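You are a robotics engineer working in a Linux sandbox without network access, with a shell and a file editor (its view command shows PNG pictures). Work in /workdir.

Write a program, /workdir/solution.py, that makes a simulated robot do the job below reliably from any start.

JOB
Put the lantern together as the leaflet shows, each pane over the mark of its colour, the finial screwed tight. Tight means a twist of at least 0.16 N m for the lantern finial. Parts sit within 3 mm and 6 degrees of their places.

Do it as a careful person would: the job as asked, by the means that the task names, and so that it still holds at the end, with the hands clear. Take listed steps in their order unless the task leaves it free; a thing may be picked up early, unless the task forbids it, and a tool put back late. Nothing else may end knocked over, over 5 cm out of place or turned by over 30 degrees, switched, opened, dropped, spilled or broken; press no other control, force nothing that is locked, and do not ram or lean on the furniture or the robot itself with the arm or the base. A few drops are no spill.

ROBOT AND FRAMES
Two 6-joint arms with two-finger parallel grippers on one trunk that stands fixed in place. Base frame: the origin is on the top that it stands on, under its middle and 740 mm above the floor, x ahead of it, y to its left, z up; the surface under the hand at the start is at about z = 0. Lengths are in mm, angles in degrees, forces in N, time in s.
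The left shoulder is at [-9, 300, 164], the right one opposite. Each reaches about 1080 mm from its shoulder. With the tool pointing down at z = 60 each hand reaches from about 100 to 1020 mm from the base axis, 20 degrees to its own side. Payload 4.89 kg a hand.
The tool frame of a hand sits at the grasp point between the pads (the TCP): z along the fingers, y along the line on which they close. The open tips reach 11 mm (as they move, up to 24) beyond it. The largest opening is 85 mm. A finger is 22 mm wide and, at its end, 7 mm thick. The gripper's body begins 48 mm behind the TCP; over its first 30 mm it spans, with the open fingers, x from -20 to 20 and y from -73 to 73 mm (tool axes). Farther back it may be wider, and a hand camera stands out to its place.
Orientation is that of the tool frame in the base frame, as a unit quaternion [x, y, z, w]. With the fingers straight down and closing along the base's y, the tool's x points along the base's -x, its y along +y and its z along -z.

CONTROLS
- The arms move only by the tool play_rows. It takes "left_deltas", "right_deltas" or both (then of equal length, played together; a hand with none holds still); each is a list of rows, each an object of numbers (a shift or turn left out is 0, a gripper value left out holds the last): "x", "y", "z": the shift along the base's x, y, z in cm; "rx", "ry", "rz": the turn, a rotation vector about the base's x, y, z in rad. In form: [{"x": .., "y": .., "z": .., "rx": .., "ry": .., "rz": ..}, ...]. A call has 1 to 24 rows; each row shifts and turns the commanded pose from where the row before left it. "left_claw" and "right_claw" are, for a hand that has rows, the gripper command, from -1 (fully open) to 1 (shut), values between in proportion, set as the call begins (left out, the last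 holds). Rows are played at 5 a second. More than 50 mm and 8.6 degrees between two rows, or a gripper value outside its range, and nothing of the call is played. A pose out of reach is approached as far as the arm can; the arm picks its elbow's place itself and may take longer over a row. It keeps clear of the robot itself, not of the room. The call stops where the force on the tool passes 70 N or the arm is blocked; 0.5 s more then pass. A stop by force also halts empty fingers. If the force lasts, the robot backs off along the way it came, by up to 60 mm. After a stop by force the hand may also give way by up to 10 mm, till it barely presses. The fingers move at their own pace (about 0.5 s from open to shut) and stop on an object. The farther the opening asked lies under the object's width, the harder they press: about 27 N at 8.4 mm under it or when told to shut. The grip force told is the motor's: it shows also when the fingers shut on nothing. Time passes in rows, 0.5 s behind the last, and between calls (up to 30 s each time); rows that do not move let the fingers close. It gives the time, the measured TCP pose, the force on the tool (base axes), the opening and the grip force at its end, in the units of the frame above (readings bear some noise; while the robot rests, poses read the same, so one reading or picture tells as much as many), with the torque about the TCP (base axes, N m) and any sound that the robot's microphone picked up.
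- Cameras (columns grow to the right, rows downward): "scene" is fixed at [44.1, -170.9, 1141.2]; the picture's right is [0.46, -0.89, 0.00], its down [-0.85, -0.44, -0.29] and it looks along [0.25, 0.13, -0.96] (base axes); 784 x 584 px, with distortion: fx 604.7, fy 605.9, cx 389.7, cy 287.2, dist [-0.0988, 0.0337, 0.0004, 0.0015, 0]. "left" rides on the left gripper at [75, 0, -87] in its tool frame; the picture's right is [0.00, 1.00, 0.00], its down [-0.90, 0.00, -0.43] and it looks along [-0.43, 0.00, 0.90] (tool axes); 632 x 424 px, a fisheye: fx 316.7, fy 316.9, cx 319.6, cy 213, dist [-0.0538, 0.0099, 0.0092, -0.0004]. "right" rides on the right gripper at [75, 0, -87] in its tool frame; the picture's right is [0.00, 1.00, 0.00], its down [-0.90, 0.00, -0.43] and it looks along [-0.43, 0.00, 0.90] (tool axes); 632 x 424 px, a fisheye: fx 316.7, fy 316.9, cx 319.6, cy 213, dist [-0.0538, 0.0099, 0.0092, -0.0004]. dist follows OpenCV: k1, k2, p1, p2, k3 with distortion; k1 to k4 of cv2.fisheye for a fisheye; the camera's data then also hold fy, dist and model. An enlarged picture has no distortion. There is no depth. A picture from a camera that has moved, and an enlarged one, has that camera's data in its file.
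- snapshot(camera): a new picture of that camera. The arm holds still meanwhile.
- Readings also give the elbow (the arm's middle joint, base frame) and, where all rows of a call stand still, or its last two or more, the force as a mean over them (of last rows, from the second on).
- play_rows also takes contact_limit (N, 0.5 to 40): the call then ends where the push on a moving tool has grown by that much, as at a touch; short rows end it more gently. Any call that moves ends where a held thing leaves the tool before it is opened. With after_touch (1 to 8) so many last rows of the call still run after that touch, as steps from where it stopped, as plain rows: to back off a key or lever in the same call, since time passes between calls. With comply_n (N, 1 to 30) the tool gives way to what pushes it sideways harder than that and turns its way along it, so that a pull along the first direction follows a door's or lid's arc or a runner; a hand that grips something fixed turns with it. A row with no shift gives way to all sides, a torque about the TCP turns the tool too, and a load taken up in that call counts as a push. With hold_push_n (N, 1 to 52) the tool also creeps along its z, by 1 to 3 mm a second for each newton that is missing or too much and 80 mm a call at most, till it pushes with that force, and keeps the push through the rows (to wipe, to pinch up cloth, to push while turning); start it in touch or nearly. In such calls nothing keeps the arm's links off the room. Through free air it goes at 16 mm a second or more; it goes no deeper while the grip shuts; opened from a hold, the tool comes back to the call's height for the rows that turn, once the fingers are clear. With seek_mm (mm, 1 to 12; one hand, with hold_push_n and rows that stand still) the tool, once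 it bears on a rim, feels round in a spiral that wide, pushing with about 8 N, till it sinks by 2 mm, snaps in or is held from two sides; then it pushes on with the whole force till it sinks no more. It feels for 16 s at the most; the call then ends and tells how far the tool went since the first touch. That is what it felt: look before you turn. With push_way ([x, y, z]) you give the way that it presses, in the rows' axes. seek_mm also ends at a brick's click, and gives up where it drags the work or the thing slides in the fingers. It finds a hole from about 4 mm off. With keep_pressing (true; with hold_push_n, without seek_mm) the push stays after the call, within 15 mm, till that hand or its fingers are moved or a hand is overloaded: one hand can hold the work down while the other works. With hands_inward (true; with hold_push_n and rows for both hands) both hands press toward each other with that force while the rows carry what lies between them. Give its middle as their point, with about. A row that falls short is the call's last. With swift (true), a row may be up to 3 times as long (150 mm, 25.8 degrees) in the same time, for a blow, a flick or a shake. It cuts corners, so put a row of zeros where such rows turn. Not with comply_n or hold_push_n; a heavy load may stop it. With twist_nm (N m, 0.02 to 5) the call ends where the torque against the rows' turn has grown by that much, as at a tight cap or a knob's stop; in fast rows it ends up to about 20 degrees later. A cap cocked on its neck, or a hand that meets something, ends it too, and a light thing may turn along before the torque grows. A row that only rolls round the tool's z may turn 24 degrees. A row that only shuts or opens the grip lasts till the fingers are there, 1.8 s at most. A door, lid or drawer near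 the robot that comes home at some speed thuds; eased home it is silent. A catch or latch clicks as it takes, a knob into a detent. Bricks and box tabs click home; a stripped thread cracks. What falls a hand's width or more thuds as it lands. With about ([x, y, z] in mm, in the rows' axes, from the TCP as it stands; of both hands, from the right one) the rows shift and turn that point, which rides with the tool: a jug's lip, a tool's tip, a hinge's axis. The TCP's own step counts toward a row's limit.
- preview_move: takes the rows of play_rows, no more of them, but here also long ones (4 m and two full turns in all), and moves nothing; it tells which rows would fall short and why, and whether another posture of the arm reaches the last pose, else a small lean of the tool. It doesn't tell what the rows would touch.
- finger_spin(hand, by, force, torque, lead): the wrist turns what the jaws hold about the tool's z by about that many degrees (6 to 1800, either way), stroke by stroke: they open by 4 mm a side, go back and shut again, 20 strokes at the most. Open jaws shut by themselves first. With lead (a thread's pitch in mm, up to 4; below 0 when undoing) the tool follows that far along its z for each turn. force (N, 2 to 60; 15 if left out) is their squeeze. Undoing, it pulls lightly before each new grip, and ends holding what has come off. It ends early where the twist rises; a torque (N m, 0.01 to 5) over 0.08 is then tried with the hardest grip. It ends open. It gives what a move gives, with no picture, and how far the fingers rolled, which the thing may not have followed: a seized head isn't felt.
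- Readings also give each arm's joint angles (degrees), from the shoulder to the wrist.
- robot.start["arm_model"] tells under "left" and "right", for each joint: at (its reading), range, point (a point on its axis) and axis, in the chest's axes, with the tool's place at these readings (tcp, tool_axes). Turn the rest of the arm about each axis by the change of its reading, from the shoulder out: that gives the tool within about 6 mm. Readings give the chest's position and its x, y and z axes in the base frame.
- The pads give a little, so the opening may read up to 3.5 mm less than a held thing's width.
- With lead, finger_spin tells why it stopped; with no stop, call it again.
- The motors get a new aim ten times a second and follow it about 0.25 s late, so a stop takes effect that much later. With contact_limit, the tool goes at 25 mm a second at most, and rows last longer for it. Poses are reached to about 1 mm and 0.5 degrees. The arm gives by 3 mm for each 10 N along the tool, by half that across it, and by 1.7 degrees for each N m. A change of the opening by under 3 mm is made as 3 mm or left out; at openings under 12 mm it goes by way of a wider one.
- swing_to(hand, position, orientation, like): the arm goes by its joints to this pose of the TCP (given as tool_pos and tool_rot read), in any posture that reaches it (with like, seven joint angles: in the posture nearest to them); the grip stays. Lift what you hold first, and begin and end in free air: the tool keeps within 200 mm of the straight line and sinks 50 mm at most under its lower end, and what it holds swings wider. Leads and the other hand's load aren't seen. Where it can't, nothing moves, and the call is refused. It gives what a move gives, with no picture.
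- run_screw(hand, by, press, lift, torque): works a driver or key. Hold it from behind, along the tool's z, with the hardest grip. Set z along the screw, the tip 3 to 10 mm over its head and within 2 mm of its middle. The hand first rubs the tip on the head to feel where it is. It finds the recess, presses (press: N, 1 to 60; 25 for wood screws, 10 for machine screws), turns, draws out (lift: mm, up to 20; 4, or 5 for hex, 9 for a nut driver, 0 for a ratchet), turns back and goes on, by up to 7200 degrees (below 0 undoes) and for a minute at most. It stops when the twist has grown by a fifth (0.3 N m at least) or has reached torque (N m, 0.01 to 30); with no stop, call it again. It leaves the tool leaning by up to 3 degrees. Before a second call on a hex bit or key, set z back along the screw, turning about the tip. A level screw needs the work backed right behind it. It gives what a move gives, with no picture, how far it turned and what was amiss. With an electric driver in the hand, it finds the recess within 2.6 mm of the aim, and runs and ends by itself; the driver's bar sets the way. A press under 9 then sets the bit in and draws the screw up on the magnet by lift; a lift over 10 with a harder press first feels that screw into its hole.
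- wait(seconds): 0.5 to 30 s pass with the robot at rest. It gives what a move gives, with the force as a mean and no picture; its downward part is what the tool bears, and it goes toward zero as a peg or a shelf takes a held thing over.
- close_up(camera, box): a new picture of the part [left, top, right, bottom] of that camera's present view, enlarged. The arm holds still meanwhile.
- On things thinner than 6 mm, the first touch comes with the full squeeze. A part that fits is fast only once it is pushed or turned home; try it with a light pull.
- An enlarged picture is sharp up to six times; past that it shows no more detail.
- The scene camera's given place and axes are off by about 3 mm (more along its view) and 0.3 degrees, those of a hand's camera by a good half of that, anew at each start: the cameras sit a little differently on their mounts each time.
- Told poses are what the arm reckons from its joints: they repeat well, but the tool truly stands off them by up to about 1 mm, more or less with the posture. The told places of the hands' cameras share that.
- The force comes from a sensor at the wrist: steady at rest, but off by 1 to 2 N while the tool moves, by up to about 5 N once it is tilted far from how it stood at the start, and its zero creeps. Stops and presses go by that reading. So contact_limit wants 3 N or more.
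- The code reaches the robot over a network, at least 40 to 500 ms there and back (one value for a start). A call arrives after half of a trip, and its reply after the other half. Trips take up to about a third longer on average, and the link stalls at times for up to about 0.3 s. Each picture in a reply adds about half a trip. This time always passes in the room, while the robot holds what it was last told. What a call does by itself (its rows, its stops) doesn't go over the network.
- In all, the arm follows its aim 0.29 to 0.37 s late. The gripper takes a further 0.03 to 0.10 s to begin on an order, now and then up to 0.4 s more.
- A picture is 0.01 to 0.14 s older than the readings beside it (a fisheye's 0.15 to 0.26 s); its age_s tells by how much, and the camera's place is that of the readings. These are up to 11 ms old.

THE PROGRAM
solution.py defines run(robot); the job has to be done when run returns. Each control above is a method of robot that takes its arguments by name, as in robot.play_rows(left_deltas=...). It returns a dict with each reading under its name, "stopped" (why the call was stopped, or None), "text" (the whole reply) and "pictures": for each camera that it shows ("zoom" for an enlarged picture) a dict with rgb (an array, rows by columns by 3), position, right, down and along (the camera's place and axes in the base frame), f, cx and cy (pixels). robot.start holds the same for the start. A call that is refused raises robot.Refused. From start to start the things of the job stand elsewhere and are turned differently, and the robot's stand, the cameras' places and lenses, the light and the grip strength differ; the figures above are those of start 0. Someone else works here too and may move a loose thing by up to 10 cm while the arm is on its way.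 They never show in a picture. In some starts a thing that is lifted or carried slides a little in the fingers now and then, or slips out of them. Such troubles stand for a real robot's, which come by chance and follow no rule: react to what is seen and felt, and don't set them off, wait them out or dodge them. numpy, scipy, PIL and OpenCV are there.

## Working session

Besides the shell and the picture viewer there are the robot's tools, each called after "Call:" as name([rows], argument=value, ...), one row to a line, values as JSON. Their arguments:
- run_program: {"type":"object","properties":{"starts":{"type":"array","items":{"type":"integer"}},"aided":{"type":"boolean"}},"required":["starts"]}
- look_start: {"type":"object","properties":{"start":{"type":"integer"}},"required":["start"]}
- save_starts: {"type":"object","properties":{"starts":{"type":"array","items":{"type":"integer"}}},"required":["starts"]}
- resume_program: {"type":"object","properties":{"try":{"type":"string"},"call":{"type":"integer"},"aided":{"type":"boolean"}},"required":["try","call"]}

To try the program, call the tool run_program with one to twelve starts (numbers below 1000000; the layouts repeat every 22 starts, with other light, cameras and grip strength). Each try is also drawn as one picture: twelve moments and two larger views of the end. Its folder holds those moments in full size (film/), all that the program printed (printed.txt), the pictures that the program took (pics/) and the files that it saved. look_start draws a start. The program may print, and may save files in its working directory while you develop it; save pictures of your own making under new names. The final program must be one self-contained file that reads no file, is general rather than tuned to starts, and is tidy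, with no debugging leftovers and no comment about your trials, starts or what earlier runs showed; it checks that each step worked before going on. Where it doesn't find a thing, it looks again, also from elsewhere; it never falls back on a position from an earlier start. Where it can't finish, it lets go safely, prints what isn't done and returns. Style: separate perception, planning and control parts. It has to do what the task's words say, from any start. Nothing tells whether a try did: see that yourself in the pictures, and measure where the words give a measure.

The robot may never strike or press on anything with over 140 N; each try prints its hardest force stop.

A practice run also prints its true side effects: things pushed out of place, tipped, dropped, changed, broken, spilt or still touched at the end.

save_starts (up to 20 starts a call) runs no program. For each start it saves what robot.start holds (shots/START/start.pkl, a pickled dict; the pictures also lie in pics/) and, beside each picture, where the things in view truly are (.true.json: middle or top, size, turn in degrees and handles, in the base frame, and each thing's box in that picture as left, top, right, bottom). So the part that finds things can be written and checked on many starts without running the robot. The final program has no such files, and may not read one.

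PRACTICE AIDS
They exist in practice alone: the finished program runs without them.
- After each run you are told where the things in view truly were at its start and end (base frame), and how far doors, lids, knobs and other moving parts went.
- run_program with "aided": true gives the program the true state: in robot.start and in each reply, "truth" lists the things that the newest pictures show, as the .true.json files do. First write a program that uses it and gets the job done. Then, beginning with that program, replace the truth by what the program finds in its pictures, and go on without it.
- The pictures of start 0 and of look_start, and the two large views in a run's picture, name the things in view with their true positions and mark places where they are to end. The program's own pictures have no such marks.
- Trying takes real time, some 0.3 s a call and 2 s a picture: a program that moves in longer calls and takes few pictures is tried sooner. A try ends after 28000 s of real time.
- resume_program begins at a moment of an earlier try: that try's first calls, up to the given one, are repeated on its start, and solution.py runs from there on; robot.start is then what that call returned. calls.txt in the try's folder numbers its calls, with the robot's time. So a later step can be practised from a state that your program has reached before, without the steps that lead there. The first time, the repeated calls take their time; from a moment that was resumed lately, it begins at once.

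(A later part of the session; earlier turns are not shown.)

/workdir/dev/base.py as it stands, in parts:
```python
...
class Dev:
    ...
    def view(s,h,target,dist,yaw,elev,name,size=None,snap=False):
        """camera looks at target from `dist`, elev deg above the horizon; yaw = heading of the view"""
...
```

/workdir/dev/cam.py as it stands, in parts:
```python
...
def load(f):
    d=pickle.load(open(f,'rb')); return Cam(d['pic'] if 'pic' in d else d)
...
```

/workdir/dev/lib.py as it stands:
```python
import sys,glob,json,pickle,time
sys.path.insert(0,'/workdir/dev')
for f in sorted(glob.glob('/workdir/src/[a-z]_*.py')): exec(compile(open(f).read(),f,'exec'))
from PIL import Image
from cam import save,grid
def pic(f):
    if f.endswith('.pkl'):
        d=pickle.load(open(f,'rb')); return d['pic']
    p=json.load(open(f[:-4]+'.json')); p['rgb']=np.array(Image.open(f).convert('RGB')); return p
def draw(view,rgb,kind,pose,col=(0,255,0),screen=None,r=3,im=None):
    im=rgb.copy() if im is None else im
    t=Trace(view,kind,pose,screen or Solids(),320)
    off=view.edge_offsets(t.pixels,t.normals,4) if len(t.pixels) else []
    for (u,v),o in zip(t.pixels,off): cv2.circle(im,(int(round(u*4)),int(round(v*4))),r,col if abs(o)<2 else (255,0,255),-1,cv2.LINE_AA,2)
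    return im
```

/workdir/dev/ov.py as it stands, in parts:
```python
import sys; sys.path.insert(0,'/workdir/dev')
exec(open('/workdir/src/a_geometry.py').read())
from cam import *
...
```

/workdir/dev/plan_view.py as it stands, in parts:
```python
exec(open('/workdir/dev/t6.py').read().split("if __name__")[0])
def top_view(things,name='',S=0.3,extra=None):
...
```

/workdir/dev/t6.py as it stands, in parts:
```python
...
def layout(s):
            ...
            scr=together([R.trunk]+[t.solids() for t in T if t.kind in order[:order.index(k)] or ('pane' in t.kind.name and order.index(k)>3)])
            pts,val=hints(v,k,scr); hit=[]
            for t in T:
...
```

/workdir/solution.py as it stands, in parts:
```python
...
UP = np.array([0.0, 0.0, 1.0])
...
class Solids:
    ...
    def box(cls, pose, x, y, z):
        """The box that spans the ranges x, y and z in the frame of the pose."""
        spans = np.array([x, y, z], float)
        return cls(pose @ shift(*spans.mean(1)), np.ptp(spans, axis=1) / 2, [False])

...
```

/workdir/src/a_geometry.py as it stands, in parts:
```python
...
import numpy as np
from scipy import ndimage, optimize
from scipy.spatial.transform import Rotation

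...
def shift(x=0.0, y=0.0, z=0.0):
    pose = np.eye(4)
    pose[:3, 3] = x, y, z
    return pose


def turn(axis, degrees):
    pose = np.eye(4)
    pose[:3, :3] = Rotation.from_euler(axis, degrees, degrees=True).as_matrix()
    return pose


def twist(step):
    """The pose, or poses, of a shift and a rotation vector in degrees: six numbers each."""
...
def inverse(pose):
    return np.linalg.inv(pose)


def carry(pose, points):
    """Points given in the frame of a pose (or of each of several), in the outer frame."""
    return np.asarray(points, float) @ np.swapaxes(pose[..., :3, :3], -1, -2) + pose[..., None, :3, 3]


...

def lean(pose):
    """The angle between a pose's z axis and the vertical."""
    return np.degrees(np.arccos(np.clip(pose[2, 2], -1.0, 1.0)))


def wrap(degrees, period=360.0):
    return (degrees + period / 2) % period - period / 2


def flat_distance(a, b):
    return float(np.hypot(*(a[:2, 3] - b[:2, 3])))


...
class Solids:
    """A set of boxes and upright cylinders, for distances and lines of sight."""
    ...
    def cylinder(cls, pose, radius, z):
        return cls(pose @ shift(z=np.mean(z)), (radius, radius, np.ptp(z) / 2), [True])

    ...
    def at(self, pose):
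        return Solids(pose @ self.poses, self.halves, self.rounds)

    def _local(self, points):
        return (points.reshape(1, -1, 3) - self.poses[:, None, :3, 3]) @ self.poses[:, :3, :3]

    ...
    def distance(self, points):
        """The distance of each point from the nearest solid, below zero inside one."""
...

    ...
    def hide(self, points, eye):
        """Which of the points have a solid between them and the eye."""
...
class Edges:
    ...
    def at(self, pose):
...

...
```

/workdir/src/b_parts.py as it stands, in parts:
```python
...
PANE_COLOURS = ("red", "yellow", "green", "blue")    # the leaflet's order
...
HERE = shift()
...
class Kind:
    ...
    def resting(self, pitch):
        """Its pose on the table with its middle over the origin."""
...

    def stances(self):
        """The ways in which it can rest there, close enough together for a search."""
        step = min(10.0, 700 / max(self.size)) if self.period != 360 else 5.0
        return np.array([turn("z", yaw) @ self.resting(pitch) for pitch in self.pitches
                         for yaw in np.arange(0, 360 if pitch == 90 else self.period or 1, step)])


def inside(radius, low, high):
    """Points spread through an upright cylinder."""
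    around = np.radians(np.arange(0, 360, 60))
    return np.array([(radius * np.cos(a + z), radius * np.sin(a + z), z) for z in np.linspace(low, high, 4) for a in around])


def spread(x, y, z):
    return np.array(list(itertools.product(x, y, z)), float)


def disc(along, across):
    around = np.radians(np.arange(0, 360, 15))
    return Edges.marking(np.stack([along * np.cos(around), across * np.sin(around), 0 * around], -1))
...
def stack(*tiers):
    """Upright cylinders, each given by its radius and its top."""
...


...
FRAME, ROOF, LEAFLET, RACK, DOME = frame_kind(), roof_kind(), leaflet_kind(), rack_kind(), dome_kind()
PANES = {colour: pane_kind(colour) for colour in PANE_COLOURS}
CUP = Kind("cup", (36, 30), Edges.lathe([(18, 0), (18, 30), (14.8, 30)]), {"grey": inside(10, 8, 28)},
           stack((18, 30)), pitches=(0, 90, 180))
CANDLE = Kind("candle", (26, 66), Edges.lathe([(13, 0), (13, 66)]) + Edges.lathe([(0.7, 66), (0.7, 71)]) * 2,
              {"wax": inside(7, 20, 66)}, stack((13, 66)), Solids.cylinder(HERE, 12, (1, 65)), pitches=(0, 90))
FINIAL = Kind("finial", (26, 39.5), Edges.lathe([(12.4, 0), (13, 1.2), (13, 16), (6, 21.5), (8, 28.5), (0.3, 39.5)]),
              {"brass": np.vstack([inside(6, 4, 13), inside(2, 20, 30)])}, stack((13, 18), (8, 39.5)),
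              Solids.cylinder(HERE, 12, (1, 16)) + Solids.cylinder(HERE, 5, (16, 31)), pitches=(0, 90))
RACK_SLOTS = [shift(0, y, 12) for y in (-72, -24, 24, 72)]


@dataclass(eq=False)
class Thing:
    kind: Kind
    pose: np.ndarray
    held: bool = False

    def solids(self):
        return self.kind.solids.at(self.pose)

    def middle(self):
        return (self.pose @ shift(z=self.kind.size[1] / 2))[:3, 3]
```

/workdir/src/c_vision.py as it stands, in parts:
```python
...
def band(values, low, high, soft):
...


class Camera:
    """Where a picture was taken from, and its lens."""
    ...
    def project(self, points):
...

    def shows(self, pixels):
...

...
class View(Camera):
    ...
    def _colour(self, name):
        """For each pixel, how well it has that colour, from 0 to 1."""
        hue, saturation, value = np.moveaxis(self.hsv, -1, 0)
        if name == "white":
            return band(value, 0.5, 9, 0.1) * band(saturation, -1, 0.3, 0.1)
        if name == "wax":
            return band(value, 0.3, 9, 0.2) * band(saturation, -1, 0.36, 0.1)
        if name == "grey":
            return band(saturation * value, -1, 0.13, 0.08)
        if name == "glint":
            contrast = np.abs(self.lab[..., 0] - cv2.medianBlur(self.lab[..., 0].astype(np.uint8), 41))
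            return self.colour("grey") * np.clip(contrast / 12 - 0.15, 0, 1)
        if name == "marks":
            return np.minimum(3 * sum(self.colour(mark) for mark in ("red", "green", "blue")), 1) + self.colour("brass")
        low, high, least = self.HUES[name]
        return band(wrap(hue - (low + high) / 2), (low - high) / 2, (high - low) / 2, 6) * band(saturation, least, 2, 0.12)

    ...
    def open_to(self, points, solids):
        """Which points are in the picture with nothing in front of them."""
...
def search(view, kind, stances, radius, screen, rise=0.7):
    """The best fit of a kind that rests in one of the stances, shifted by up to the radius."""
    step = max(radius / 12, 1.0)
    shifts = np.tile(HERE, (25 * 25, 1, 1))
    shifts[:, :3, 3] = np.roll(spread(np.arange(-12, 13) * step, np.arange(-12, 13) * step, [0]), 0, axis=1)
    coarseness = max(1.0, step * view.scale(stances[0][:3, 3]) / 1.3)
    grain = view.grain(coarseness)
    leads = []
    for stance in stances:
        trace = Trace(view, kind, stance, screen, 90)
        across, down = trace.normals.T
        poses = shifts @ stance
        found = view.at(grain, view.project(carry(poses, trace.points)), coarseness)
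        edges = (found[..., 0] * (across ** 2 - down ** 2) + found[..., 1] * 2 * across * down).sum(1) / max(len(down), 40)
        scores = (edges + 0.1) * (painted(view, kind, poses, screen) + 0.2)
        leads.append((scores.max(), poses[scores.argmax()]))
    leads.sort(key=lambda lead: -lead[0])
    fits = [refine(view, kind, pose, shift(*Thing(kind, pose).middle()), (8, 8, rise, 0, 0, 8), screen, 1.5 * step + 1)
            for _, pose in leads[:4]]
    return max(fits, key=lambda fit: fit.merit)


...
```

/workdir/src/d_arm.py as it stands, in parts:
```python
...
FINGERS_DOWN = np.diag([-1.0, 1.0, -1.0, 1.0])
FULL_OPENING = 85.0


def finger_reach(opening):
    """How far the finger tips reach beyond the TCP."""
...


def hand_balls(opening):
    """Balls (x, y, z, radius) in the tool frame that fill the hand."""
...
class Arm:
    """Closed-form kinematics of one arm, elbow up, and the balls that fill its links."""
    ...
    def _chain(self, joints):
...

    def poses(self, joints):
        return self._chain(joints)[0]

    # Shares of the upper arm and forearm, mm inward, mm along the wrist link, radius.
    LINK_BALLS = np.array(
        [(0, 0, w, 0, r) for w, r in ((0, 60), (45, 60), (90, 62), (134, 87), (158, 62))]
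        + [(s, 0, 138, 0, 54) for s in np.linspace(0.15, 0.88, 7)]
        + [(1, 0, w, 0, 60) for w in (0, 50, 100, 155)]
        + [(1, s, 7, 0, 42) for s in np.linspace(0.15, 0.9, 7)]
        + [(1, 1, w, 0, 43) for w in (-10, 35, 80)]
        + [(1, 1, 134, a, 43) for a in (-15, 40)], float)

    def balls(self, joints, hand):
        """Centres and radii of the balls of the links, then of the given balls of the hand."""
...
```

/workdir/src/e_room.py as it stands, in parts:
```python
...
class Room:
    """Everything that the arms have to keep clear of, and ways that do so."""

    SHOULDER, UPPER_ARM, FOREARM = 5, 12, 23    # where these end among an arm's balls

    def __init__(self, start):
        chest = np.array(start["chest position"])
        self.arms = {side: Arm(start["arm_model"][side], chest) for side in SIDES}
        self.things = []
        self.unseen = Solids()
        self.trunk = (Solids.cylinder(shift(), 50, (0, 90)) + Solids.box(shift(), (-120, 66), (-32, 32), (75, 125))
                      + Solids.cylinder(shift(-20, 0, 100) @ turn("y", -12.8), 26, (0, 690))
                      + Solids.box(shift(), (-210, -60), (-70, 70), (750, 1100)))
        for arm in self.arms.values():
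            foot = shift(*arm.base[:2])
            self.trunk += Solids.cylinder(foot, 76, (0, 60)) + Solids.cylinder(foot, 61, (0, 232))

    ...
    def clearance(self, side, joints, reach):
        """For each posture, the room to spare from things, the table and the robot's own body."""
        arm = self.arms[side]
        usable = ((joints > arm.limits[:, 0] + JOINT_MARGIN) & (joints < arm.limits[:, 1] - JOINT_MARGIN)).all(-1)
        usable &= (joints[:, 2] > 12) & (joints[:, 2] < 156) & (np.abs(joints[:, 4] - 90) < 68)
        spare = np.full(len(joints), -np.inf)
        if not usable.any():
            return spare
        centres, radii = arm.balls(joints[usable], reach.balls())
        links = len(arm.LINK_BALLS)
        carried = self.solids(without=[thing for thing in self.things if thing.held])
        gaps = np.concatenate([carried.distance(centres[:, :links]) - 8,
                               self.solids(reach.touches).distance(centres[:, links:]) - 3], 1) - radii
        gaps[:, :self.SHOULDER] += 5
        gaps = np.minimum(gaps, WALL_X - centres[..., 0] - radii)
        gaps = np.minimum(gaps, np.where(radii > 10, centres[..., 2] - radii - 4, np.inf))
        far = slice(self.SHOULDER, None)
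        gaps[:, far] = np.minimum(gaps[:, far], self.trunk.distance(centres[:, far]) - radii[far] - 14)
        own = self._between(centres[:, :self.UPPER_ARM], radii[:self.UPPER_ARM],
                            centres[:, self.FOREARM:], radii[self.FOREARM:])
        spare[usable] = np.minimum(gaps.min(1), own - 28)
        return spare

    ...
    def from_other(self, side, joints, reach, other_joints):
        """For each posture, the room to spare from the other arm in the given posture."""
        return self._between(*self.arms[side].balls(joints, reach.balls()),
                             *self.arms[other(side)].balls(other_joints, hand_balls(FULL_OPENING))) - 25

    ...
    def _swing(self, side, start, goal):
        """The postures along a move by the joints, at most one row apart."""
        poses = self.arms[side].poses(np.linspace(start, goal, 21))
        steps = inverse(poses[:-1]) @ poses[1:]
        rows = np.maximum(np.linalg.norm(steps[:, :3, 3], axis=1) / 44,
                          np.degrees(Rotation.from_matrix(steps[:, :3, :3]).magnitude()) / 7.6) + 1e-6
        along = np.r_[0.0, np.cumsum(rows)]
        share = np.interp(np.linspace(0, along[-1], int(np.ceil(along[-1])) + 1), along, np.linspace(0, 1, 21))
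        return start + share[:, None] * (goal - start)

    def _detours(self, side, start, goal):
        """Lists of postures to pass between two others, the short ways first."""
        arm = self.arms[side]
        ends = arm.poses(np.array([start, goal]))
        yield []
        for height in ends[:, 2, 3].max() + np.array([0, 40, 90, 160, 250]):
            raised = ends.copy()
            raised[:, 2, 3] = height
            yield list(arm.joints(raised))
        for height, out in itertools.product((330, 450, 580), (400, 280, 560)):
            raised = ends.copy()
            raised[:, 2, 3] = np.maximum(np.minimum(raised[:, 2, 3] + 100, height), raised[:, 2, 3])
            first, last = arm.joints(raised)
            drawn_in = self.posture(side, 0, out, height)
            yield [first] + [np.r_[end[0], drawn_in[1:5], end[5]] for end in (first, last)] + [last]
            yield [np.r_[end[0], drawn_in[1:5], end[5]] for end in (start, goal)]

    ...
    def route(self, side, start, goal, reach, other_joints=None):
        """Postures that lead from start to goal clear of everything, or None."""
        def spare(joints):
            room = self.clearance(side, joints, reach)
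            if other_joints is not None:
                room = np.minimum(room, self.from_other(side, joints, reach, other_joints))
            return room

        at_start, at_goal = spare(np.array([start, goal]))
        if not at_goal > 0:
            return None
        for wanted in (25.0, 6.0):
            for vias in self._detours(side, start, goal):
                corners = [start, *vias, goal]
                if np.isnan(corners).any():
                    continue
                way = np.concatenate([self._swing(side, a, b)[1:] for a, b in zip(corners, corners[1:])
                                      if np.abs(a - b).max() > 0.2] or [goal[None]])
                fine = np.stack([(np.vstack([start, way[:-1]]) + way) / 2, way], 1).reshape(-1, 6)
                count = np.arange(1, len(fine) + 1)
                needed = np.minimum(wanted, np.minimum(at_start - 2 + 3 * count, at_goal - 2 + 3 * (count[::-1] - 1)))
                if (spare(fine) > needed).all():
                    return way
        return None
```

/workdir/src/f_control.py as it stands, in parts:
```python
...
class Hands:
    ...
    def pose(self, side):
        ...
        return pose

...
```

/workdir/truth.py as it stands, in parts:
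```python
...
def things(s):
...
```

```bash
cd /workdir && python3 - <<'E'
import re
p='src/a_geometry.py'; s=open(p).read()
s=s.replace('''def lean(pose):
    """The angle between a pose's z axis and the vertical."""
    return np.degrees(np.arccos(np.clip(pose[2, 2], -1.0, 1.0)))
''','''def lean(pose):
    """The angle between a pose's z axis and the vertical."""
    return np.degrees(np.arccos(np.clip(pose[..., 2, 2], -1.0, 1.0)))


def angle_between(a, b):
    return np.degrees(np.arccos(np.clip(((a[..., :3, :3] * b[..., :3, :3]).sum((-1, -2)) - 1) / 2, -1.0, 1.0)))
''')
s=s.replace('''    def _local(self, points):''','''    def rims(self):
        """Points round the bottom and the top of each solid."""
        around = np.radians(np.arange(0, 360, 22.5))
        rings = np.array([(np.cos(a), np.sin(a), z) for a in around for z in (-1, 1)])
        shapes = np.where(self.rounds[:, None, None], rings, np.clip(1.5 * rings, -1, 1))
        return carry(self.poses, shapes * self.halves[:, None]).reshape(-1, 3)

    def _local(self, points):''')
s=s.replace('''def flat_distance(a, b):
    return float(np.hypot(*(a[:2, 3] - b[:2, 3])))
''','''def distance(a, b):
    return np.linalg.norm(a[..., :3, 3] - b[..., :3, 3], axis=-1)


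def spread(x, y, z):
    return np.stack(np.meshgrid(x, y, z, indexing="ij"), -1).reshape(-1, 3).astype(float)
''')
s=s.replace("from scipy import ndimage, optimize\n","from scipy import ndimage\n").replace("from scipy.spatial.transform","from scipy.spatial import Delaunay\nfrom scipy.spatial.transform")
open(p,'w').write(s)

p='src/b_parts.py'; s=open(p).read()
s=s.replace('''def spread(x, y, z):
    return np.array(list(itertools.product(x, y, z)), float)


''','')
s=s.replace('''                         for yaw in np.arange(0, 360 if pitch == 90 else self.period or 1, step)])
''','''                         for yaw in np.arange(0, 360 if pitch == 90 else self.period or 1, step)])

    def alike(self, pose):
        """The poses in which it rests and looks just as it does in this one."""
        if 45 < lean(pose) < 135:
            return pose[None]
        return np.array([pose @ turn("z", yaw) for yaw in np.arange(0, 360, self.period or 15)])

    def nearest_alike(self, pose, wanted):
        poses = self.alike(pose)
        return poses[angle_between(poses, wanted).argmin()]

    def middle(self, pose):
        return carry(pose, [(0, 0, self.size[1] / 2)])[0]
''')
s=s[:s.index('RACK_SLOTS')]+'''RACK_SLOTS = [shift(0, y, 12) for y in (-72, -24, 24, 72)]
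STEPS = [CUP, CANDLE, *(PANES[colour] for colour in PANE_COLOURS for _ in range(2)), ROOF, DOME, FINIAL]


@dataclass
class Handling:
    """How a part is held, and where it belongs."""
    pinch: float    # the height at which the pads take it
    width: float    # its width there
    base: Kind    # what it is fitted to
    seat: float    # its height on that
    tilt: float    # how far the hand may lean when fitting it


HANDLING = {CUP: Handling(23, 36, FRAME, 24, 15), CANDLE: Handling(54, 26, FRAME, 29.5, 30),
            ROOF: Handling(66, 40, FRAME, 107, 30), DOME: Handling(14, 49, ROOF, 75, 30),
            FINIAL: Handling(12, 26, ROOF, 108.7, 0), **dict.fromkeys(PANES.values(), Handling(81, 4, FRAME, 24, 15))}
GROOVE_APOTHEM = 62.0
THREAD_PITCH, THREAD_LENGTH = 1.25, 7.5


@dataclass(eq=False)
class Thing:
    kind: Kind
    pose: np.ndarray
    carrier: "Thing" = None    # the frame or the rack that it is in

    @property
    def fitted(self):
        return self.carrier is not None and self.carrier.kind is FRAME

    def solids(self):
        return self.kind.solids.at(self.pose)

    def middle(self):
        return self.kind.middle(self.pose)
'''
open(p,'w').write(s)

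p='src/c_vision.py'; s=open(p).read()
s=s.replace('''    shifts = np.tile(HERE, (25 * 25, 1, 1))
    shifts[:, :3, 3] = np.roll(spread(np.arange(-12, 13) * step, np.arange(-12, 13) * step, [0]), 0, axis=1)
''','''    grid = np.arange(-12, 13) * step
    shifts = twist(np.pad(spread(grid, grid, [0]), ((0, 0), (0, 3))))
''').replace("shift(*Thing(kind, pose).middle())","shift(*kind.middle(pose))")
s=s[:s.index('HINTS = ')]+'''# The colour and the size of the patch by which a kind is noticed, and how far off its middle that may lie.
PATCHES = {FRAME: ("marks", 110, 36), ROOF: ("brass", 110, 30), RACK: ("wood", 80, 72), LEAFLET: ("white", 200, 150),
           CUP: ("glint", 28, 20), CANDLE: ("white", 22, 36), DOME: ("copper", 36, 20), FINIAL: ("brass", 20, 18)}


def hints(view, kind, screen):
    """Where a wide view has a patch of the kind's colour and size on the bare table: (clearness, point) pairs."""
    colour, size, _ = PATCHES[kind]
    pitch = 4.0
    xs, ys = np.arange(-150, 780, pitch), np.arange(-850, 850, pitch)
    cells = spread(xs, ys, [np.vstack(list(kind.paint.values()))[:, 2].mean()]).reshape(len(xs), len(ys), 3)
    pixels, width = view.project(cells), size / pitch
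    patch = ndimage.gaussian_filter(view.at(view.colour(colour), pixels), width / 3)
    clutter = 1 - view.at(view.colour("table"), pixels)
    around = 2 * ndimage.gaussian_filter(clutter, 1.2 * width) - ndimage.gaussian_filter(clutter, 0.85 * width)
    clearness = patch * (1.1 - np.clip(around, 0, 1))
    peaks = (clearness == ndimage.maximum_filter(clearness, int(width))) & (clearness > 0.08)
    seen = view.open_to(cells[peaks], screen)
    return list(zip(clearness[peaks][seen], cells[peaks][seen]))


def table_grey(picture):
    """The colour that the table has in a wide picture."""
    camera = Camera(picture)
    pixels = camera.project(spread(np.arange(100, 500, 10), np.arange(-450, 450, 10), [0]))
    columns, rows = pixels[camera.shows(pixels)].astype(int).T
    colours = picture["rgb"][rows, columns].astype(float)
    saturation = np.ptp(colours, axis=1) / (colours.max(1) + 1)
    return np.median(colours[saturation <= np.percentile(saturation, 60)], axis=0)
'''
s=s.replace('''        if name == "glint":
            contrast = np.abs(self.lab[..., 0] - cv2.medianBlur(self.lab[..., 0].astype(np.uint8), 41))
            return self.colour("grey") * np.clip(contrast / 12 - 0.15, 0, 1)
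''','''        if name == "glint":
            contrast = np.abs(self.lab[..., 0] - cv2.medianBlur(self.lab[..., 0].astype(np.uint8), 41))
            return self.colour("grey") * np.clip(contrast / 12 - 0.15, 0, 1)
        if name == "table":
            return (self.colour("grey") - self.colour("glint")) * band(value, 0.2, 0.56, 0.08)
''')
open(p,'w').write(s)
E
sed -i 's/^def table_grey.*//; /c=Camera(p); cells=spread/d; /px=p\[.rgb.\]\[uv/d' dev/t6.py
python3 - <<'E'
s=open('/workdir/dev/t6.py').read()
s=s.replace("pts,val=hints(v,k,scr); hit=[]","hh=sorted(hints(v,k,scr),key=lambda h:-h[0]); pts=np.array([h[1] for h in hh]); val=[h[0] for h in hh]; hit=[]")
open('/workdir/dev/t6.py','w').write(s)
E
python3 dev/t6.py
```

```text
1 l [101  97  86] lea[4]hid fra[3]#1:8/0.49 roo[2]#0:8/0.64 rac[8]#2:43/0.43,#0:24/0.59 dom[11]hid can[27]#0:14/0.85 fin[3]hid cup[53]#0:3/0.70 
1 r [107  98  86] lea[5]hid fra[3]#1:3/0.49 roo[1]#0:24/0.53 rac[8]#1:30/0.60,#2:78/0.41 dom[8]#2:8/0.48 can[25]#4:3/0.74 fin[7]#0:4/0.57 cup[55]#0:4/0.85 
2 l [111 107  99] lea[3]hid fra[4]#1:14/0.39 roo[1]#0:4/0.72 rac[10]hid,hid dom[15]hid can[21]hid fin[0]hid cup[36]hid 
2 r [115 109  98] lea[4]#2:44/0.28 fra[3]#2:5/0.47 roo[1]#0:12/0.60 rac[7]#0:28/0.63,#2:68/0.31 dom[12]#0:3/0.86 can[25]#0:10/0.90 fin[4]#0:5/0.69 cup[67]#0:6/0.79 
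3 l [100  95  86] lea[4]hid fra[3]#1:32/0.37 roo[2]#0:13/0.62 rac[9]#1:51/0.60,#0:41/0.67 dom[11]#0:3/0.77 can[21]#4:17/0.73 fin[3]#0:5/0.71 cup[45]#1:5/0.69 
3 r [98 95 85] lea[4]hid fra[5]#1:14/0.47 roo[3]#0:22/0.59 rac[12]#0:52/0.52,#2:66/0.36 dom[14]#0:7/0.82 can[31]#0:4/0.88 fin[9]#0:5/0.69 cup[58]#0:6/0.79 
4 l [102  95  85] lea[3]hid fra[3]#1:8/0.48 roo[2]#0:10/0.67 rac[9]#2:58/0.44,#0:41/0.61 dom[20]hid can[29]#26:17/0.15 fin[3]hid cup[51]hid 
4 r [94 90 81] lea[5]hid fra[2]#1:8/0.54 roo[1]#0:16/0.65 rac[12]#0:6/0.65,#2:73/0.46 dom[16]#0:7/0.62 can[29]#24:9/0.42 fin[8]#0:2/0.56 cup[65]#0:3/0.87 
5 l [95 91 82] lea[4]#1:76/0.29 fra[3]#1:1/0.57 roo[2]#0:1/0.65 rac[10]#0:44/0.63,#2:37/0.58 dom[13]#0:2/0.83 can[28]MISS fin[3]#0:6/0.77 cup[61]#0:8/0.69 
5 r [90 89 82] lea[2]hid fra[2]#0:13/0.49 roo[0]hid rac[13]#0:42/0.65,#4:67/0.30 dom[15]#0:2/0.86 can[19]#0:11/0.85 fin[7]#0:10/0.69 cup[43]#0:3/0.64 
6 l [99 94 87] lea[4]#1:15/0.29 fra[4]#1:7/0.47 roo[3]#0:7/0.70 rac[10]#0:46/0.62,#2:41/0.57 dom[28]#0:6/0.82 can[41]#22:11/0.53 fin[7]#0:7/0.77 cup[68]#1:7/0.79 
6 r [103  95  84] lea[2]hid fra[1]#0:17/0.38 roo[0]hid rac[13]#0:36/0.60,hid dom[16]#0:4/0.85 can[12]#0:6/0.89 fin[4]#0:5/0.53 cup[48]#0:4/0.86 
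7 l [124 115 103] lea[4]#1:48/0.29 fra[3]#1:14/0.52 roo[1]#0:10/0.63 rac[8]#0:48/0.56,#1:18/0.55 dom[14]#0:4/0.84 can[28]MISS fin[2]#0:1/0.54 cup[51]hid 
7 r [111 104  92] lea[2]hid fra[1]#0:19/0.45 roo[0]hid rac[15]#2:35/0.46,hid dom[18]#0:4/0.86 can[15]#0:9/0.89 fin[4]#0:4/0.60 cup[44]#3:9/0.42 
8 l [87 88 81] lea[4]#2:119/0.17 fra[3]#1:2/0.55 roo[2]#0:20/0.57 rac[8]#1:53/0.56,#0:14/0.65 dom[12]#0:8/0.60 can[21]#0:15/0.86 fin[1]hid cup[51]#20:6/0.31 
8 r [107 100  88] lea[4]hid fra[3]#0:4/0.58 roo[2]#0:24/0.48 rac[12]#0:9/0.64,#2:55/0.43 dom[13]#0:1/0.71 can[32]#0:3/0.87 fin[4]#0:2/0.66 cup[51]#3:5/0.47 
9 l [97 95 85] lea[4]hid fra[3]#1:14/0.48 roo[2]#0:10/0.70 rac[7]#1:46/0.56,#0:42/0.63 dom[15]#0:1/0.82 can[25]#2:16/0.82 fin[1]hid cup[48]#1:5/0.59 
9 r [95 91 84] lea[4]hid fra[2]#1:4/0.53 roo[1]#0:19/0.69 rac[10]#0:24/0.62,#3:75/0.43 dom[16]#0:3/0.78 can[39]#1:5/0.83 fin[6]#0:4/0.70 cup[65]#12:2/0.42 
10 l [117 115 104] lea[4]#1:39/0.29 fra[3]#1:7/0.50 roo[2]#0:12/0.57 rac[10]#0:42/0.62,#1:35/0.53 dom[11]#0:1/0.86 can[23]MISS fin[2]#0:4/0.62 cup[49]#12:9/0.41 
10 r [113 109  91] lea[2]hid fra[1]#0:11/0.46 roo[0]hid rac[10]#0:34/0.63,hid dom[19]#0:6/0.87 can[13]MISS fin[2]hid cup[48]#0:10/0.51 
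```

```bash
cd /workdir && git init -q 2>/dev/null; mv src/d_arm.py src/e_arm.py; rm src/e_room.py; mv src/f_control.py src/h_control.py
cat > src/f_room.py <<'E'


# ============================================================================ planning: ways through the room

SIDES = ("left", "right")
WALL_X = 740.0
JOINT_MARGIN = 4.0


def other(side):
    return SIDES[1 - SIDES.index(side)]


def gap_between(centres, radii, other_centres, other_radii):
    """The narrowest gap between two sets of balls."""
    squares = ((centres ** 2).sum(-1)[..., None] + (other_centres ** 2).sum(-1)[..., None, :]
               - 2 * centres @ np.swapaxes(other_centres, -1, -2))
    return (np.sqrt(np.maximum(squares, 0.0)) - radii[:, None] - other_radii).min((-1, -2))


class Room:
    """Everything that the arms have to keep clear of, and ways that do so."""

    SHOULDER, UPPER_ARM, FOREARM = 5, 12, 23    # where these end among an arm's balls

    def __init__(self, start):
        chest = np.array(start["chest position"])
        self.arms = {side: Arm(start["arm_model"][side], chest) for side in SIDES}
        self.hands = dict.fromkeys(SIDES, hand_balls(FULL_OPENING))    # with what they carry
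        self.things = []
        self.table = None    # the part of it that things were seen to stand on, once the tall ones are known
        self.trunk = (Solids.cylinder(HERE, 50, (0, 90)) + Solids.box(HERE, (-120, 66), (-32, 32), (75, 125))
                      + Solids.cylinder(shift(-20, 0, 100) @ turn("y", -12.8), 26, (0, 690))
                      + Solids.box(HERE, (-210, -60), (-70, 70), (750, 1100)))
        for arm in self.arms.values():
            foot = shift(*arm.base[:2])
            self.trunk += Solids.cylinder(foot, 76, (0, 60)) + Solids.cylinder(foot, 61, (0, 232))

    def all_of(self, kind):
        return [thing for thing in self.things if thing.kind is kind]

    def solids(self, without=()):
        return sum((thing.solids() for thing in self.things if thing not in without), Solids())

    def outline_table(self):
        feet = [thing.solids().rims()[:, :2] for thing in self.things] + [self.trunk.poses[self.trunk.rounds, :2, 3]]
        self.table = Delaunay(np.vstack(feet))

    def relocate(self, thing, pose):
        """Notes where a thing really is; whatever it carries or is carried by goes along."""
        change, carrier = pose @ inverse(thing.pose), thing.carrier or thing
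        for member in self.things:
            if carrier in (member, member.carrier):
                member.pose = change @ member.pose

    def clearance(self, side, joints, hand=None, solids=None):
        """For each posture, the room to spare from things, the table and the robot's own body."""
        arm = self.arms[side]
        usable = ((joints > arm.limits[:, 0] + JOINT_MARGIN) & (joints < arm.limits[:, 1] - JOINT_MARGIN)).all(-1)
        usable &= (joints[..., 2] > 12) & (joints[..., 2] < 156) & (np.abs(joints[..., 4] - 90) < 68)
        spare = np.full(usable.shape, -np.inf)
        if not usable.any():
            return spare
        centres, radii = arm.balls(joints[usable], self.hands[side] if hand is None else hand)
        margins = np.full(len(radii), 1.5)
        margins[:self.FOREARM] = 8
        margins[:self.SHOULDER] = 3
        gaps = (solids or self.solids()).distance(centres) - margins
        gaps = np.minimum(gaps, np.minimum(WALL_X - centres[..., 0], centres[..., 2] + np.where(radii > 10, -4, 30)))
        far = slice(self.SHOULDER, None)
        gaps[:, far] = np.minimum(gaps[:, far], self.trunk.distance(centres[:, far]) - 14)
        own = gap_between(centres[:, :self.UPPER_ARM], radii[:self.UPPER_ARM], centres[:, self.FOREARM:], radii[self.FOREARM:])
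        spare[usable] = np.minimum((gaps - radii).min(1), own - 28)
        return spare

    def from_other(self, side, joints, other_joints):
        """For each posture, the room to spare from the other arm in the given posture."""
        return gap_between(*self.arms[side].balls(joints, self.hands[side]),
                           *self.arms[other(side)].balls(other_joints, self.hands[other(side)])) - 25

    def pans(self, side, now):
        """The range that the first joint can turn through before the shoulder meets a thing."""
        if self.table is None:
            return now[0], now[0]
        arm = self.arms[side]
        joints = np.tile(now, (171, 1))
        joints[1:, 0] = np.linspace(*arm.limits[0], 170)
        centres, radii = arm.balls(joints, self.hands[side])
        gaps = (self.solids().distance(centres[:, :self.SHOULDER]) - radii[:self.SHOULDER]).min(1) - 3
        blocked = joints[gaps < min(gaps[0], 0.0), 0]
        return blocked[blocked < now[0]].max(initial=-160.0) + 2, blocked[blocked > now[0]].min(initial=160.0) - 2

    def _swing(self, side, start, goal):
        """The postures along a move by the joints, at most one row apart."""
        poses = self.arms[side].poses(np.linspace(start, goal, 21))
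        rows = np.maximum(distance(poses[:-1], poses[1:]) / 40, angle_between(poses[:-1], poses[1:]) / 7.4) + 1e-6
        along = np.r_[0.0, np.cumsum(rows)]
        share = np.interp(np.linspace(0, along[-1], int(np.ceil(along[-1])) + 1), along, np.linspace(0, 1, 21))
        return start + share[:, None] * (goal - start)

    def _detours(self, side, start, goal):
        """Lists of postures to pass between two others, the short ways first."""
        arm = self.arms[side]
        ends = arm.poses(np.array([start, goal]))
        yield []
        for height in ends[:, 2, 3].max() + np.array([0, 40, 90, 160, 250]):
            raised = ends.copy()
            raised[:, 2, 3] = height
            yield list(arm.joints(raised))
        for height, out in itertools.product((330, 450, 580), (400, 280, 560)):
            raised = ends.copy()
            raised[:, 2, 3] = np.maximum(np.minimum(raised[:, 2, 3] + 100, height), raised[:, 2, 3])
            first, last = arm.joints(raised)
            drawn_in = arm.posture(0, out, height)
            yield [first] + [np.r_[end[0], drawn_in[1:5], end[5]] for end in (first, last)] + [last]
            yield [np.r_[end[0], drawn_in[1:5], end[5]] for end in (start, goal)]

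    def route(self, side, start, goal, other_joints):
        """Postures that lead from start to goal clear of everything, or None."""
        def spare(joints):
            return np.minimum(self.clearance(side, joints, solids=solids), self.from_other(side, joints, other_joints))

        solids = self.solids()
        at_start, at_goal = spare(np.array([start, goal]))
        if not at_goal > min(at_start - 2, 0):
            return None
        fallback = None
        for vias in self._detours(side, start, goal):
            corners = [start, *vias, goal]
            if np.isnan(corners).any():
                continue
            way = np.concatenate([self._swing(side, a, b)[1:] for a, b in zip(corners, corners[1:])
                                  if np.abs(a - b).max() > 0.2] or [goal[None]])
            fine = np.stack([(np.vstack([start, way[:-1]]) + way) / 2, way], 1).reshape(-1, 6)
            count = np.arange(len(fine))
            room = spare(fine)
            if (room > np.minimum(20, np.minimum(at_start + 3 * count, at_goal + 3 * count[::-1]) - 2)).all():
                return way
            merit = np.minimum(room, 20).mean()
            if room.min() > min(at_start, at_goal, 2) - 2 and (fallback is None or merit > fallback[0] + 1):
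                fallback = merit, way
        return fallback and fallback[1]
E
python3 - <<'E'
p='/workdir/src/e_arm.py'; s=open(p).read()
s=s.replace('''    def poses(self, joints):
        return self._chain(joints)[0]
''','''    def poses(self, joints):
        return self._chain(joints)[0]

    def posture(self, pan, out, height):
        """Fingers down, that far out and high, with the first joint at pan and the last at zero."""
        joints = self.joints(shift(self.base[0] + out, self.base[1] - self.side * self.OFFSET, height) @ FINGERS_DOWN)
        return np.r_[pan, joints[1:]]

    @staticmethod
    def strain(joints):
        """How near the elbow and the wrist are to the ends of their ranges."""
        return ((joints[..., [2, 4, 5]] - (84, 90, 0)) ** 2 / np.square((72, 68, 171))) ** 3 @ np.ones(3)
''')
open(p,'w').write(s)
E
cat > src/g_plan.py <<'E'


# ============================================================================ planning: grips and moves

GRIP_TILTS = (0, 15, 30, 40, 45, 50, 70, 90, 110, 135, 180)    # of the hand against the part's axis
STEEPEST = 50.0    # the most that a hand leans over the table
WIDE_LEEWAY, NARROW_LEEWAY = 20.0, 9.0    # how much wider than a part the fingers open to take it, and to let go


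def grips(kind):
    """The ways to hold a part, as poses of the tool in the part's frame."""
    handling, (width, height) = HANDLING[kind], kind.size
    for tilt in GRIP_TILTS:
        pinch = handling.pinch if tilt < 120 else height - handling.pinch
        over_table = {0: pinch, 90: width / 2, 180: height - pinch}
        depths = [(over_table[pitch] - 2 - 11 * np.sin(slant)) / np.cos(slant) for pitch in kind.pitches
                  if (slant := np.radians(abs(pitch - tilt))) < np.radians(STEEPEST + 1)]
        for flip in (0, 180) if depths else ():
            yield (shift(z=pinch) @ turn("y", -tilt) @ FINGERS_DOWN @ turn("z", flip)
                   @ shift(z=min(*depths, 10.0) - finger_reach(handling.width)))


@dataclass(eq=False)
class Place:
    """Where a thing may rest, in any of several poses."""
    poses: np.ndarray
    final: bool = False
    cost: float = 0.0


@dataclass(eq=False)
class Hold:
    """How a hand holds a thing at a place, and the straight way up from there."""
    side: str
    grip: np.ndarray
    place: Place
    pose: np.ndarray
    rise: float
    postures: np.ndarray
    cost: float


class Planner:
    """Plans for the room and the arms as they are at one moment."""

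    def __init__(self, room, postures):
        self.room, self.postures = room, postures
        self.pans = {side: room.pans(side, postures[side]) for side in SIDES}
        self.parkings = functools.cache(self._parkings)

    def _parkings(self, side):
        """Postures in which an arm can wait: the present one, then others by their nearness."""
        now, (low, high) = self.postures[side], self.pans[side]
        options = np.array([self.room.arms[side].posture(pan, out, height)
                            for pan in np.linspace(low, high, int((high - low) / 15) + 2)
                            for out, height in ((380, 380), (270, 520), (460, 640))])
        options = options[self.room.clearance(side, options) > 0]
        options[:, 5] = np.clip(now[5], -90, 90)
        return [now, *options[np.argsort(np.abs(options - now)[:, :3] @ (3, 1, 1))]]

    def makes_way(self, side, postures, margin=0.0):
        """The postures of the other arm that leave room for the given ones."""
        for rank, parking in enumerate(self.parkings(other(side))):
            if self.room.from_other(side, postures, parking).min() > (margin if rank else 0.0):
                yield parking

    def journey(self, side, goal, onward):
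        """A way for the other arm to step aside, then one to the goal, from which the onward postures are free."""
        here, there = self.postures[side], self.postures[other(side)]
        needed = np.vstack([goal, *onward])
        for postures, margin in ((np.vstack([needed, np.linspace(here, goal, 12)]), 50), (needed, 50), (needed, 0)):
            for parking in itertools.islice(self.makes_way(side, postures, margin), 5):
                way = self.room.route(side, here, goal, parking)
                if way is not None:
                    aside = np.zeros((0, 6)) if parking is there else self.room.route(other(side), there, parking, here)
                    if aside is not None:
                        return aside, way
        return None

    def _reachable(self, side, postures, hand=None, solids=None):
        low, high = self.pans[side]
        within = (postures[..., :1] >= low) & (postures[..., :1] <= high)
        return self.room.clearance(side, np.where(within, postures, np.nan), hand, solids)

    def viewpoints(self, side, point, away, slants=(0, 30, 55)):
        """Postures in which the hand points at the point from that far away, each unlike the last ones."""
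        for slant in slants:
            tools = np.array([shift(*point) @ turn("z", yaw) @ turn("y", slant) @ FINGERS_DOWN @ turn("z", roll) @ shift(z=-away)
                              for yaw in range(0, 360, 30) for roll in ((0, 90, 180, 270) if slant else (0,))])
            postures = self.room.arms[side].joints(tools)
            usable = [k for k in np.flatnonzero(self._reachable(side, postures) > 0)
                      if next(self.makes_way(side, postures[k:k + 1]), None) is not None]
            unlike = 180 - np.abs(postures[usable] - self.postures[side]).max(1)
            for _ in range(min(3, len(usable))):
                chosen = usable[unlike.argmax()]
                unlike = np.minimum(unlike, angle_between(tools[usable], tools[chosen]) - 360)  if unlike.max() < -100 \
                    else angle_between(tools[usable], tools[chosen]) - 360
                yield postures[chosen]

    def hold(self, thing, place, side, grip):
        """The best way for a hand to have the thing at a place with that grip, or None."""
        handling, arm = HANDLING[thing.kind], self.room.arms[side]
        tools = place.poses @ grip
        slant = 180 - lean(tools[0])
        if slant > (handling.tilt if place.final else STEEPEST) + 4:
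            return None
        solids, body = self.room.solids(without=[thing]), thing.kind.solids.at(place.poses[0])
        rise = max(70.0, (solids + body).top(place.poses[0, :3, 3], 110) + 20 - body.rims()[:, 2].min())
        if place.final:
            rise = max(70.0, solids.top(place.poses[0, :3, 3], 110) + 25 - place.poses[0, 2, 3])
        postures = arm.joints(np.array([shift(z=height) @ tools for height in np.linspace(0, rise, 4)]))
        hand = hand_balls(handling.width + (NARROW_LEEWAY if place.final else WIDE_LEEWAY))
        spare = self._reachable(side, postures, hand, solids).min(0)
        usable = np.flatnonzero((spare > 0) & (np.ptp(postures[..., 5], axis=0) < 90))
        postures = postures[:, usable]
        eyes = carry(shift(z=rise) @ tools[usable], [HAND_CAMERA])[:, 0]
        hidden = [solids.hide(thing.kind.middle(place.poses[k])[None], eye)[0] for k, eye in zip(usable, eyes)]
        costs = (0.6 * slant - np.minimum(spare[usable], 15) + 15 * arm.strain(postures).max(0)
                 + (0 if place.final else 15) * np.array(hidden) + np.abs(postures[-1] - self.postures[side]).max(1) / 40)
        for k in np.argsort(costs):
            if next(self.makes_way(side, postures[:, k]), None) is not None:
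                return Hold(side, grip, place, place.poses[usable[k]], rise, postures[:, k], costs[k])
        return None

    def seats(self, kind):
        """The free places for a part in the lantern."""
        handling = HANDLING[kind]
        base = self.room.all_of(handling.base)[0].pose @ shift(z=handling.seat)
        if kind not in PANES.values():
            return [Place(kind.alike(base), final=True)]
        grooves = [base @ turn("z", 45 * k) @ shift(GROOVE_APOTHEM) @ turn("z", 90)
                   for k, colour in enumerate(MARK_COLOURS) if PANES[colour] is kind]
        return [Place(kind.alike(groove), final=True) for groove in grooves
                if all(distance(pane.pose, groove) > 20 for pane in self.room.all_of(kind))]

    def stopovers(self, thing):
        """Places where a part can be set down, to be taken anew in another way or by the other hand."""
        kind, solids = thing.kind, self.room.solids(without=[thing])
        if kind in PANES.values():
            slots = [rack.pose @ slot for rack in self.room.all_of(RACK) for slot in RACK_SLOTS]
            return [Place(kind.alike(slot)) for slot in slots if solids.distance(slot[None, :3, 3] + 60 * UP)[0] > 20]
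        points = spread(np.arange(150, 700, 20), np.arange(-700, 700, 20), [15])
        points = points[(self.room.table.find_simplex(points[:, :2]) >= 0)]
        elbow_room = np.minimum((solids + self.room.trunk).distance(points) - kind.size[0] / 2, 100)
        from_bases = np.array([np.linalg.norm(points[:, :2] - arm.base[:2], axis=1) for arm in self.room.arms.values()])
        costs = (100 - elbow_room) / 4 + np.abs(from_bases - 480).min(0) / 20 + np.linalg.norm(points - thing.middle(), axis=1) / 60
        costs[elbow_room < 25] = np.inf
        places = []
        for _ in range(8):
            best = costs.argmin()
            if np.isfinite(costs[best]):
                spot = shift(*points[best, :2])
                places.append(Place(kind.alike(spot), cost=costs[best]))
                places += [Place((spot @ turn("z", yaw) @ kind.resting(90))[None], cost=costs[best])
                           for yaw in range(0, 360, 30) if 90 in kind.pitches]
                costs[np.linalg.norm(points - points[best], axis=1) < 90] = np.inf
        return places

    def _mover(self, thing):
        """A function that gives the cheapest single move of the thing from a place to one of some others."""
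        options = list(grips(thing.kind))
        hold = functools.cache(lambda place, side, k: self.hold(thing, place, side, options[k]))

        def cheapest(origin, targets):
            moves = [(source.cost + target.cost + place.cost, source, target)
                     for side in SIDES for k in range(len(options)) for place in targets
                     if (target := hold(place, side, k)) and (source := hold(origin, side, k))]
            return min(moves, key=lambda move: move[0], default=None)
        return cheapest

    def _stages(self, thing, cheapest):
        """The seats, then the places one move away from those, and so on."""
        stage, rest = self.seats(thing.kind), None
        while stage:
            yield stage
            rest = self.stopovers(thing) if rest is None else rest
            moves = {place: move for place in rest if (move := cheapest(place, stage))}
            for place, move in moves.items():
                place.cost += move[0]
            rest = [place for place in rest if place not in moves]
            stage = sorted(moves, key=lambda place: place.cost)

    def first_move(self, things):
        """The first of the fewest moves that fit one of the things: that thing and two holds; or None."""
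        movers = [self._mover(thing) for thing in things]
        origins = [Place(thing.kind.alike(thing.pose)) for thing in things]
        for stages in itertools.zip_longest(*map(self._stages, things, movers), fillvalue=[]):
            moves = [(move[0], thing, *move[1:]) for thing, cheapest, origin, stage in zip(things, movers, origins, stages)
                     if (move := cheapest(origin, stage))]
            if moves:
                return min(moves, key=lambda move: move[0])[1:]
        return None

    def best_hold(self, thing, places, side, grip):
        holds = [hold for place in places if (hold := self.hold(thing, place, side, grip))]
        return min(holds, key=lambda hold: hold.cost + hold.place.cost, default=None)

    def next_hold(self, thing, side, grip):
        """Where best to bring a thing that is in the hand already, or None."""
        for stage in self._stages(thing, self._mover(thing)):
            if hold := self.best_hold(thing, stage, side, grip):
                return hold
        return None
E
python3 - <<'E'
p='/workdir/src/e_arm.py'; s=open(p).read()
s=s.replace("FULL_OPENING = 85.0\n","FULL_OPENING = 85.0\nHAND_CAMERA = (75.0, 0.0, -87.0)\n")
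open(p,'w').write(s)
p='/workdir/src/g_plan.py'; s=open(p).read()
a=s.index("            unlike = 180 - np.abs"); b=s.index("    def hold(self")
s=s[:a]+'''            chosen = sorted(usable, key=lambda k: np.abs(postures[k] - self.postures[side]).max())[:1]
            while len(chosen) < min(3, len(usable)):
                chosen.append(max(usable, key=lambda k: angle_between(tools[chosen], tools[k]).min()))
            yield from postures[chosen]

'''+s[b:]
open(p,'w').write(s)
E
cat > dev/t7.py <<'E'
exec(open('/workdir/dev/t6.py').read().split("if __name__")[0])
def sim(s,verbose=True):
    st=pickle.load(open(f'/workdir/shots/{s}/start.pkl','rb')); R=Room(st); R.things=layout(s); R.outline_table()
    q={sd:R.arms[sd].posture(st[sd+'_joint angles'][0],400,450) for sd in SIDES}
    frame=R.all_of(FRAME)[0]; line=f'{s}: pans {[tuple(np.round(R.pans(sd,q[sd])).astype(int).tolist()) for sd in SIDES]} '; t0=time.time()
    def go(side,h):
        j=Planner(R,dict(q)).journey(side,h.postures[-1],h.postures)
        if j is None: raise RuntimeError('NOROUTE')
        if len(j[0]): q[other(side)]=j[0][-1]
        q[side]=j[1][-1]
    try:
      for kind in STEPS:
        line+=kind.name[:3]+':'
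        for n in range(5):
            m=Planner(R,dict(q)).first_move([t for t in R.all_of(kind) if not t.fitted])
            if m is None: raise RuntimeError('NOPLAN')
            t,a,b=m; w=HANDLING[kind].width; tl=180-lean(a.pose@a.grip)
            line+=a.side[0].upper()+(f'{tl:.0f}' if tl>1 else '')+(f'[{a.cost:.0f},{b.cost:.0f}]' if max(a.cost-.6*tl,b.cost-.6*(180-lean(b.pose@b.grip)))>10 else '')
            R.hands[a.side]=hand_balls(w+20); go(a.side,a); R.things.remove(t)
            pts=carry(inverse(a.grip),kind.solids.rims()); R.hands[a.side]=np.vstack([hand_balls(w),np.c_[pts,np.full(len(pts),2)]])
            go(a.side,b); t.pose=b.pose; R.things.append(t); R.hands[a.side]=hand_balls(w+9)
            if b.place.final: t.carrier=frame; break
        line+=' '
    except RuntimeError as e: line+=' '+str(e)
    print(line,f'{time.time()-t0:.0f}s',flush=True); return R,q
if __name__=='__main__':
    for s in map(int,sys.argv[1:]): sim(s)
E
export OMP_NUM_THREADS=1 OPENBLAS_NUM_THREADS=1; (python3 dev/t7.py 0 1 2 3 4 5 6 7 8 9 10 > /tmp/a.txt 2>&1 &  python3 dev/t7.py 11 12 13 14 15 16 17 18 19 20 21 > /tmp/b.txt 2>&1; wait); cat /tmp/a.txt /tmp/b.txt
```

```text
0: pans [(-158, 158), (-49, 158)] cup:L can:L30 red:L red:L yel:R yel:L gre:L gre:R blu:L blu:R roo:R dom:L fin:RL50R  31s
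1: pans [(-158, 158), (-27, 158)] cup:L can:L red:L red:L yel:L yel:L gre:R gre:R45R blu:R blu:L15 roo:R dom:R45R fin:R40L  28s
2: pans [(-158, 158), (-69, 158)] cup:R can:R30 red:L red:L yel:L yel:L gre:L gre:R blu:L blu:R15 roo:R dom:R fin:R40R  20s
3: pans [(-158, 158), (-13, 158)] cup:L can:L red:R red:L yel:R yel:L gre:L gre:R blu:L blu:L roo:L dom:L fin:R50L  21s
4: pans [(-158, 158), (-158, 158)] cup:R15R can:L red:L red:L yel:L yel:L gre:R gre:R blu:R blu:R roo:R dom:R fin:R50R  24s
5: pans [(-27, 158), (-158, 158)] cup:R can:L red:R red:L yel:R yel:R gre:R gre:L blu:L blu:R roo:L dom:L fin:R50L  22s
6: pans [(-158, 158), (-158, 158)] cup:L can:L red:R red:R yel:R yel:L gre:R gre:L blu:R blu:L roo:L dom:L fin:R40L  23s
7: pans [(-13, 158), (-158, 158)] cup:R can:L red:R red:R yel:R yel:L30R gre:L gre:R15 NOROUTE 11s
8: pans [(-158, 158), (-158, 158)] cup:L15L can:L red:L red:R yel:R yel:L gre:L gre:L blu:L blu:R roo:L dom:R fin:R20L45L  35s
9: pans [(-158, 158), (-73, 158)] cup:L can:L red:L red:L yel:L yel:R gre:R gre:L blu:L blu:L roo:R dom:L fin:R20R40R  31s
10: pans [(-19, 158), (-158, 158)] cup:R can:R red:R red:R yel:R yel: NOPLAN 7s
11: pans [(-1, 158), (-158, 158)] cup:L can:L red:L red:R yel:R yel:L gre:L gre:R blu:R blu:L roo:R dom:R fin:L40L  21s
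12: pans [(-71, 158), (-53, 158)] cup:R can: NOPLAN 8s
13: pans [(-158, 158), (-158, 158)] cup:L NOROUTE 2s
14: pans [(-158, 158), (-19, 158)] cup:L can:L red:L red:R yel:R yel:L gre:L gre:R blu:L blu:R roo:R dom:R fin:R40R  25s
15: pans [(-63, 158), (-33, 158)] cup:L30R can:L red:L red:L yel:L yel:L gre:L gre:L blu:L blu:R roo:R dom:L fin:RR45R  31s
16: pans [(-37, 158), (-158, 158)] cup:L can:L red:R red:L yel:R yel:L gre:L gre:R blu:L blu:R roo:R dom:R fin:R50L  21s
17: pans [(-158, 158), (-158, 158)] cup:L can:L red:R red:L yel:R yel:L gre:L gre:R blu:R blu:L roo:L dom:L15 fin:R50 NOROUTE 48s
18: pans [(-158, 158), (-158, 158)] cup:L can:L red:L red:R yel:R yel:L gre:L gre:R blu:L blu:L roo:L dom:L30 fin:R40R  21s
19: pans [(-158, 158), (-158, 158)] cup:R can:R red:R red:L yel:R yel:L gre:R gre:L blu:L blu:L roo:L dom:L fin:R50L  21s
20: pans [(-51, 158), (-158, 158)] cup:L can:L red:R red:R yel:R yel:R gre:R gre:L blu:R blu:R roo:L dom:L fin:L40L  22s
21: pans [(-59, 158), (-158, 158)] cup:L can:R red:L red:R yel:R yel:L gre:L gre:L blu:L blu:L roo:R dom:R fin:R50R  21s
```

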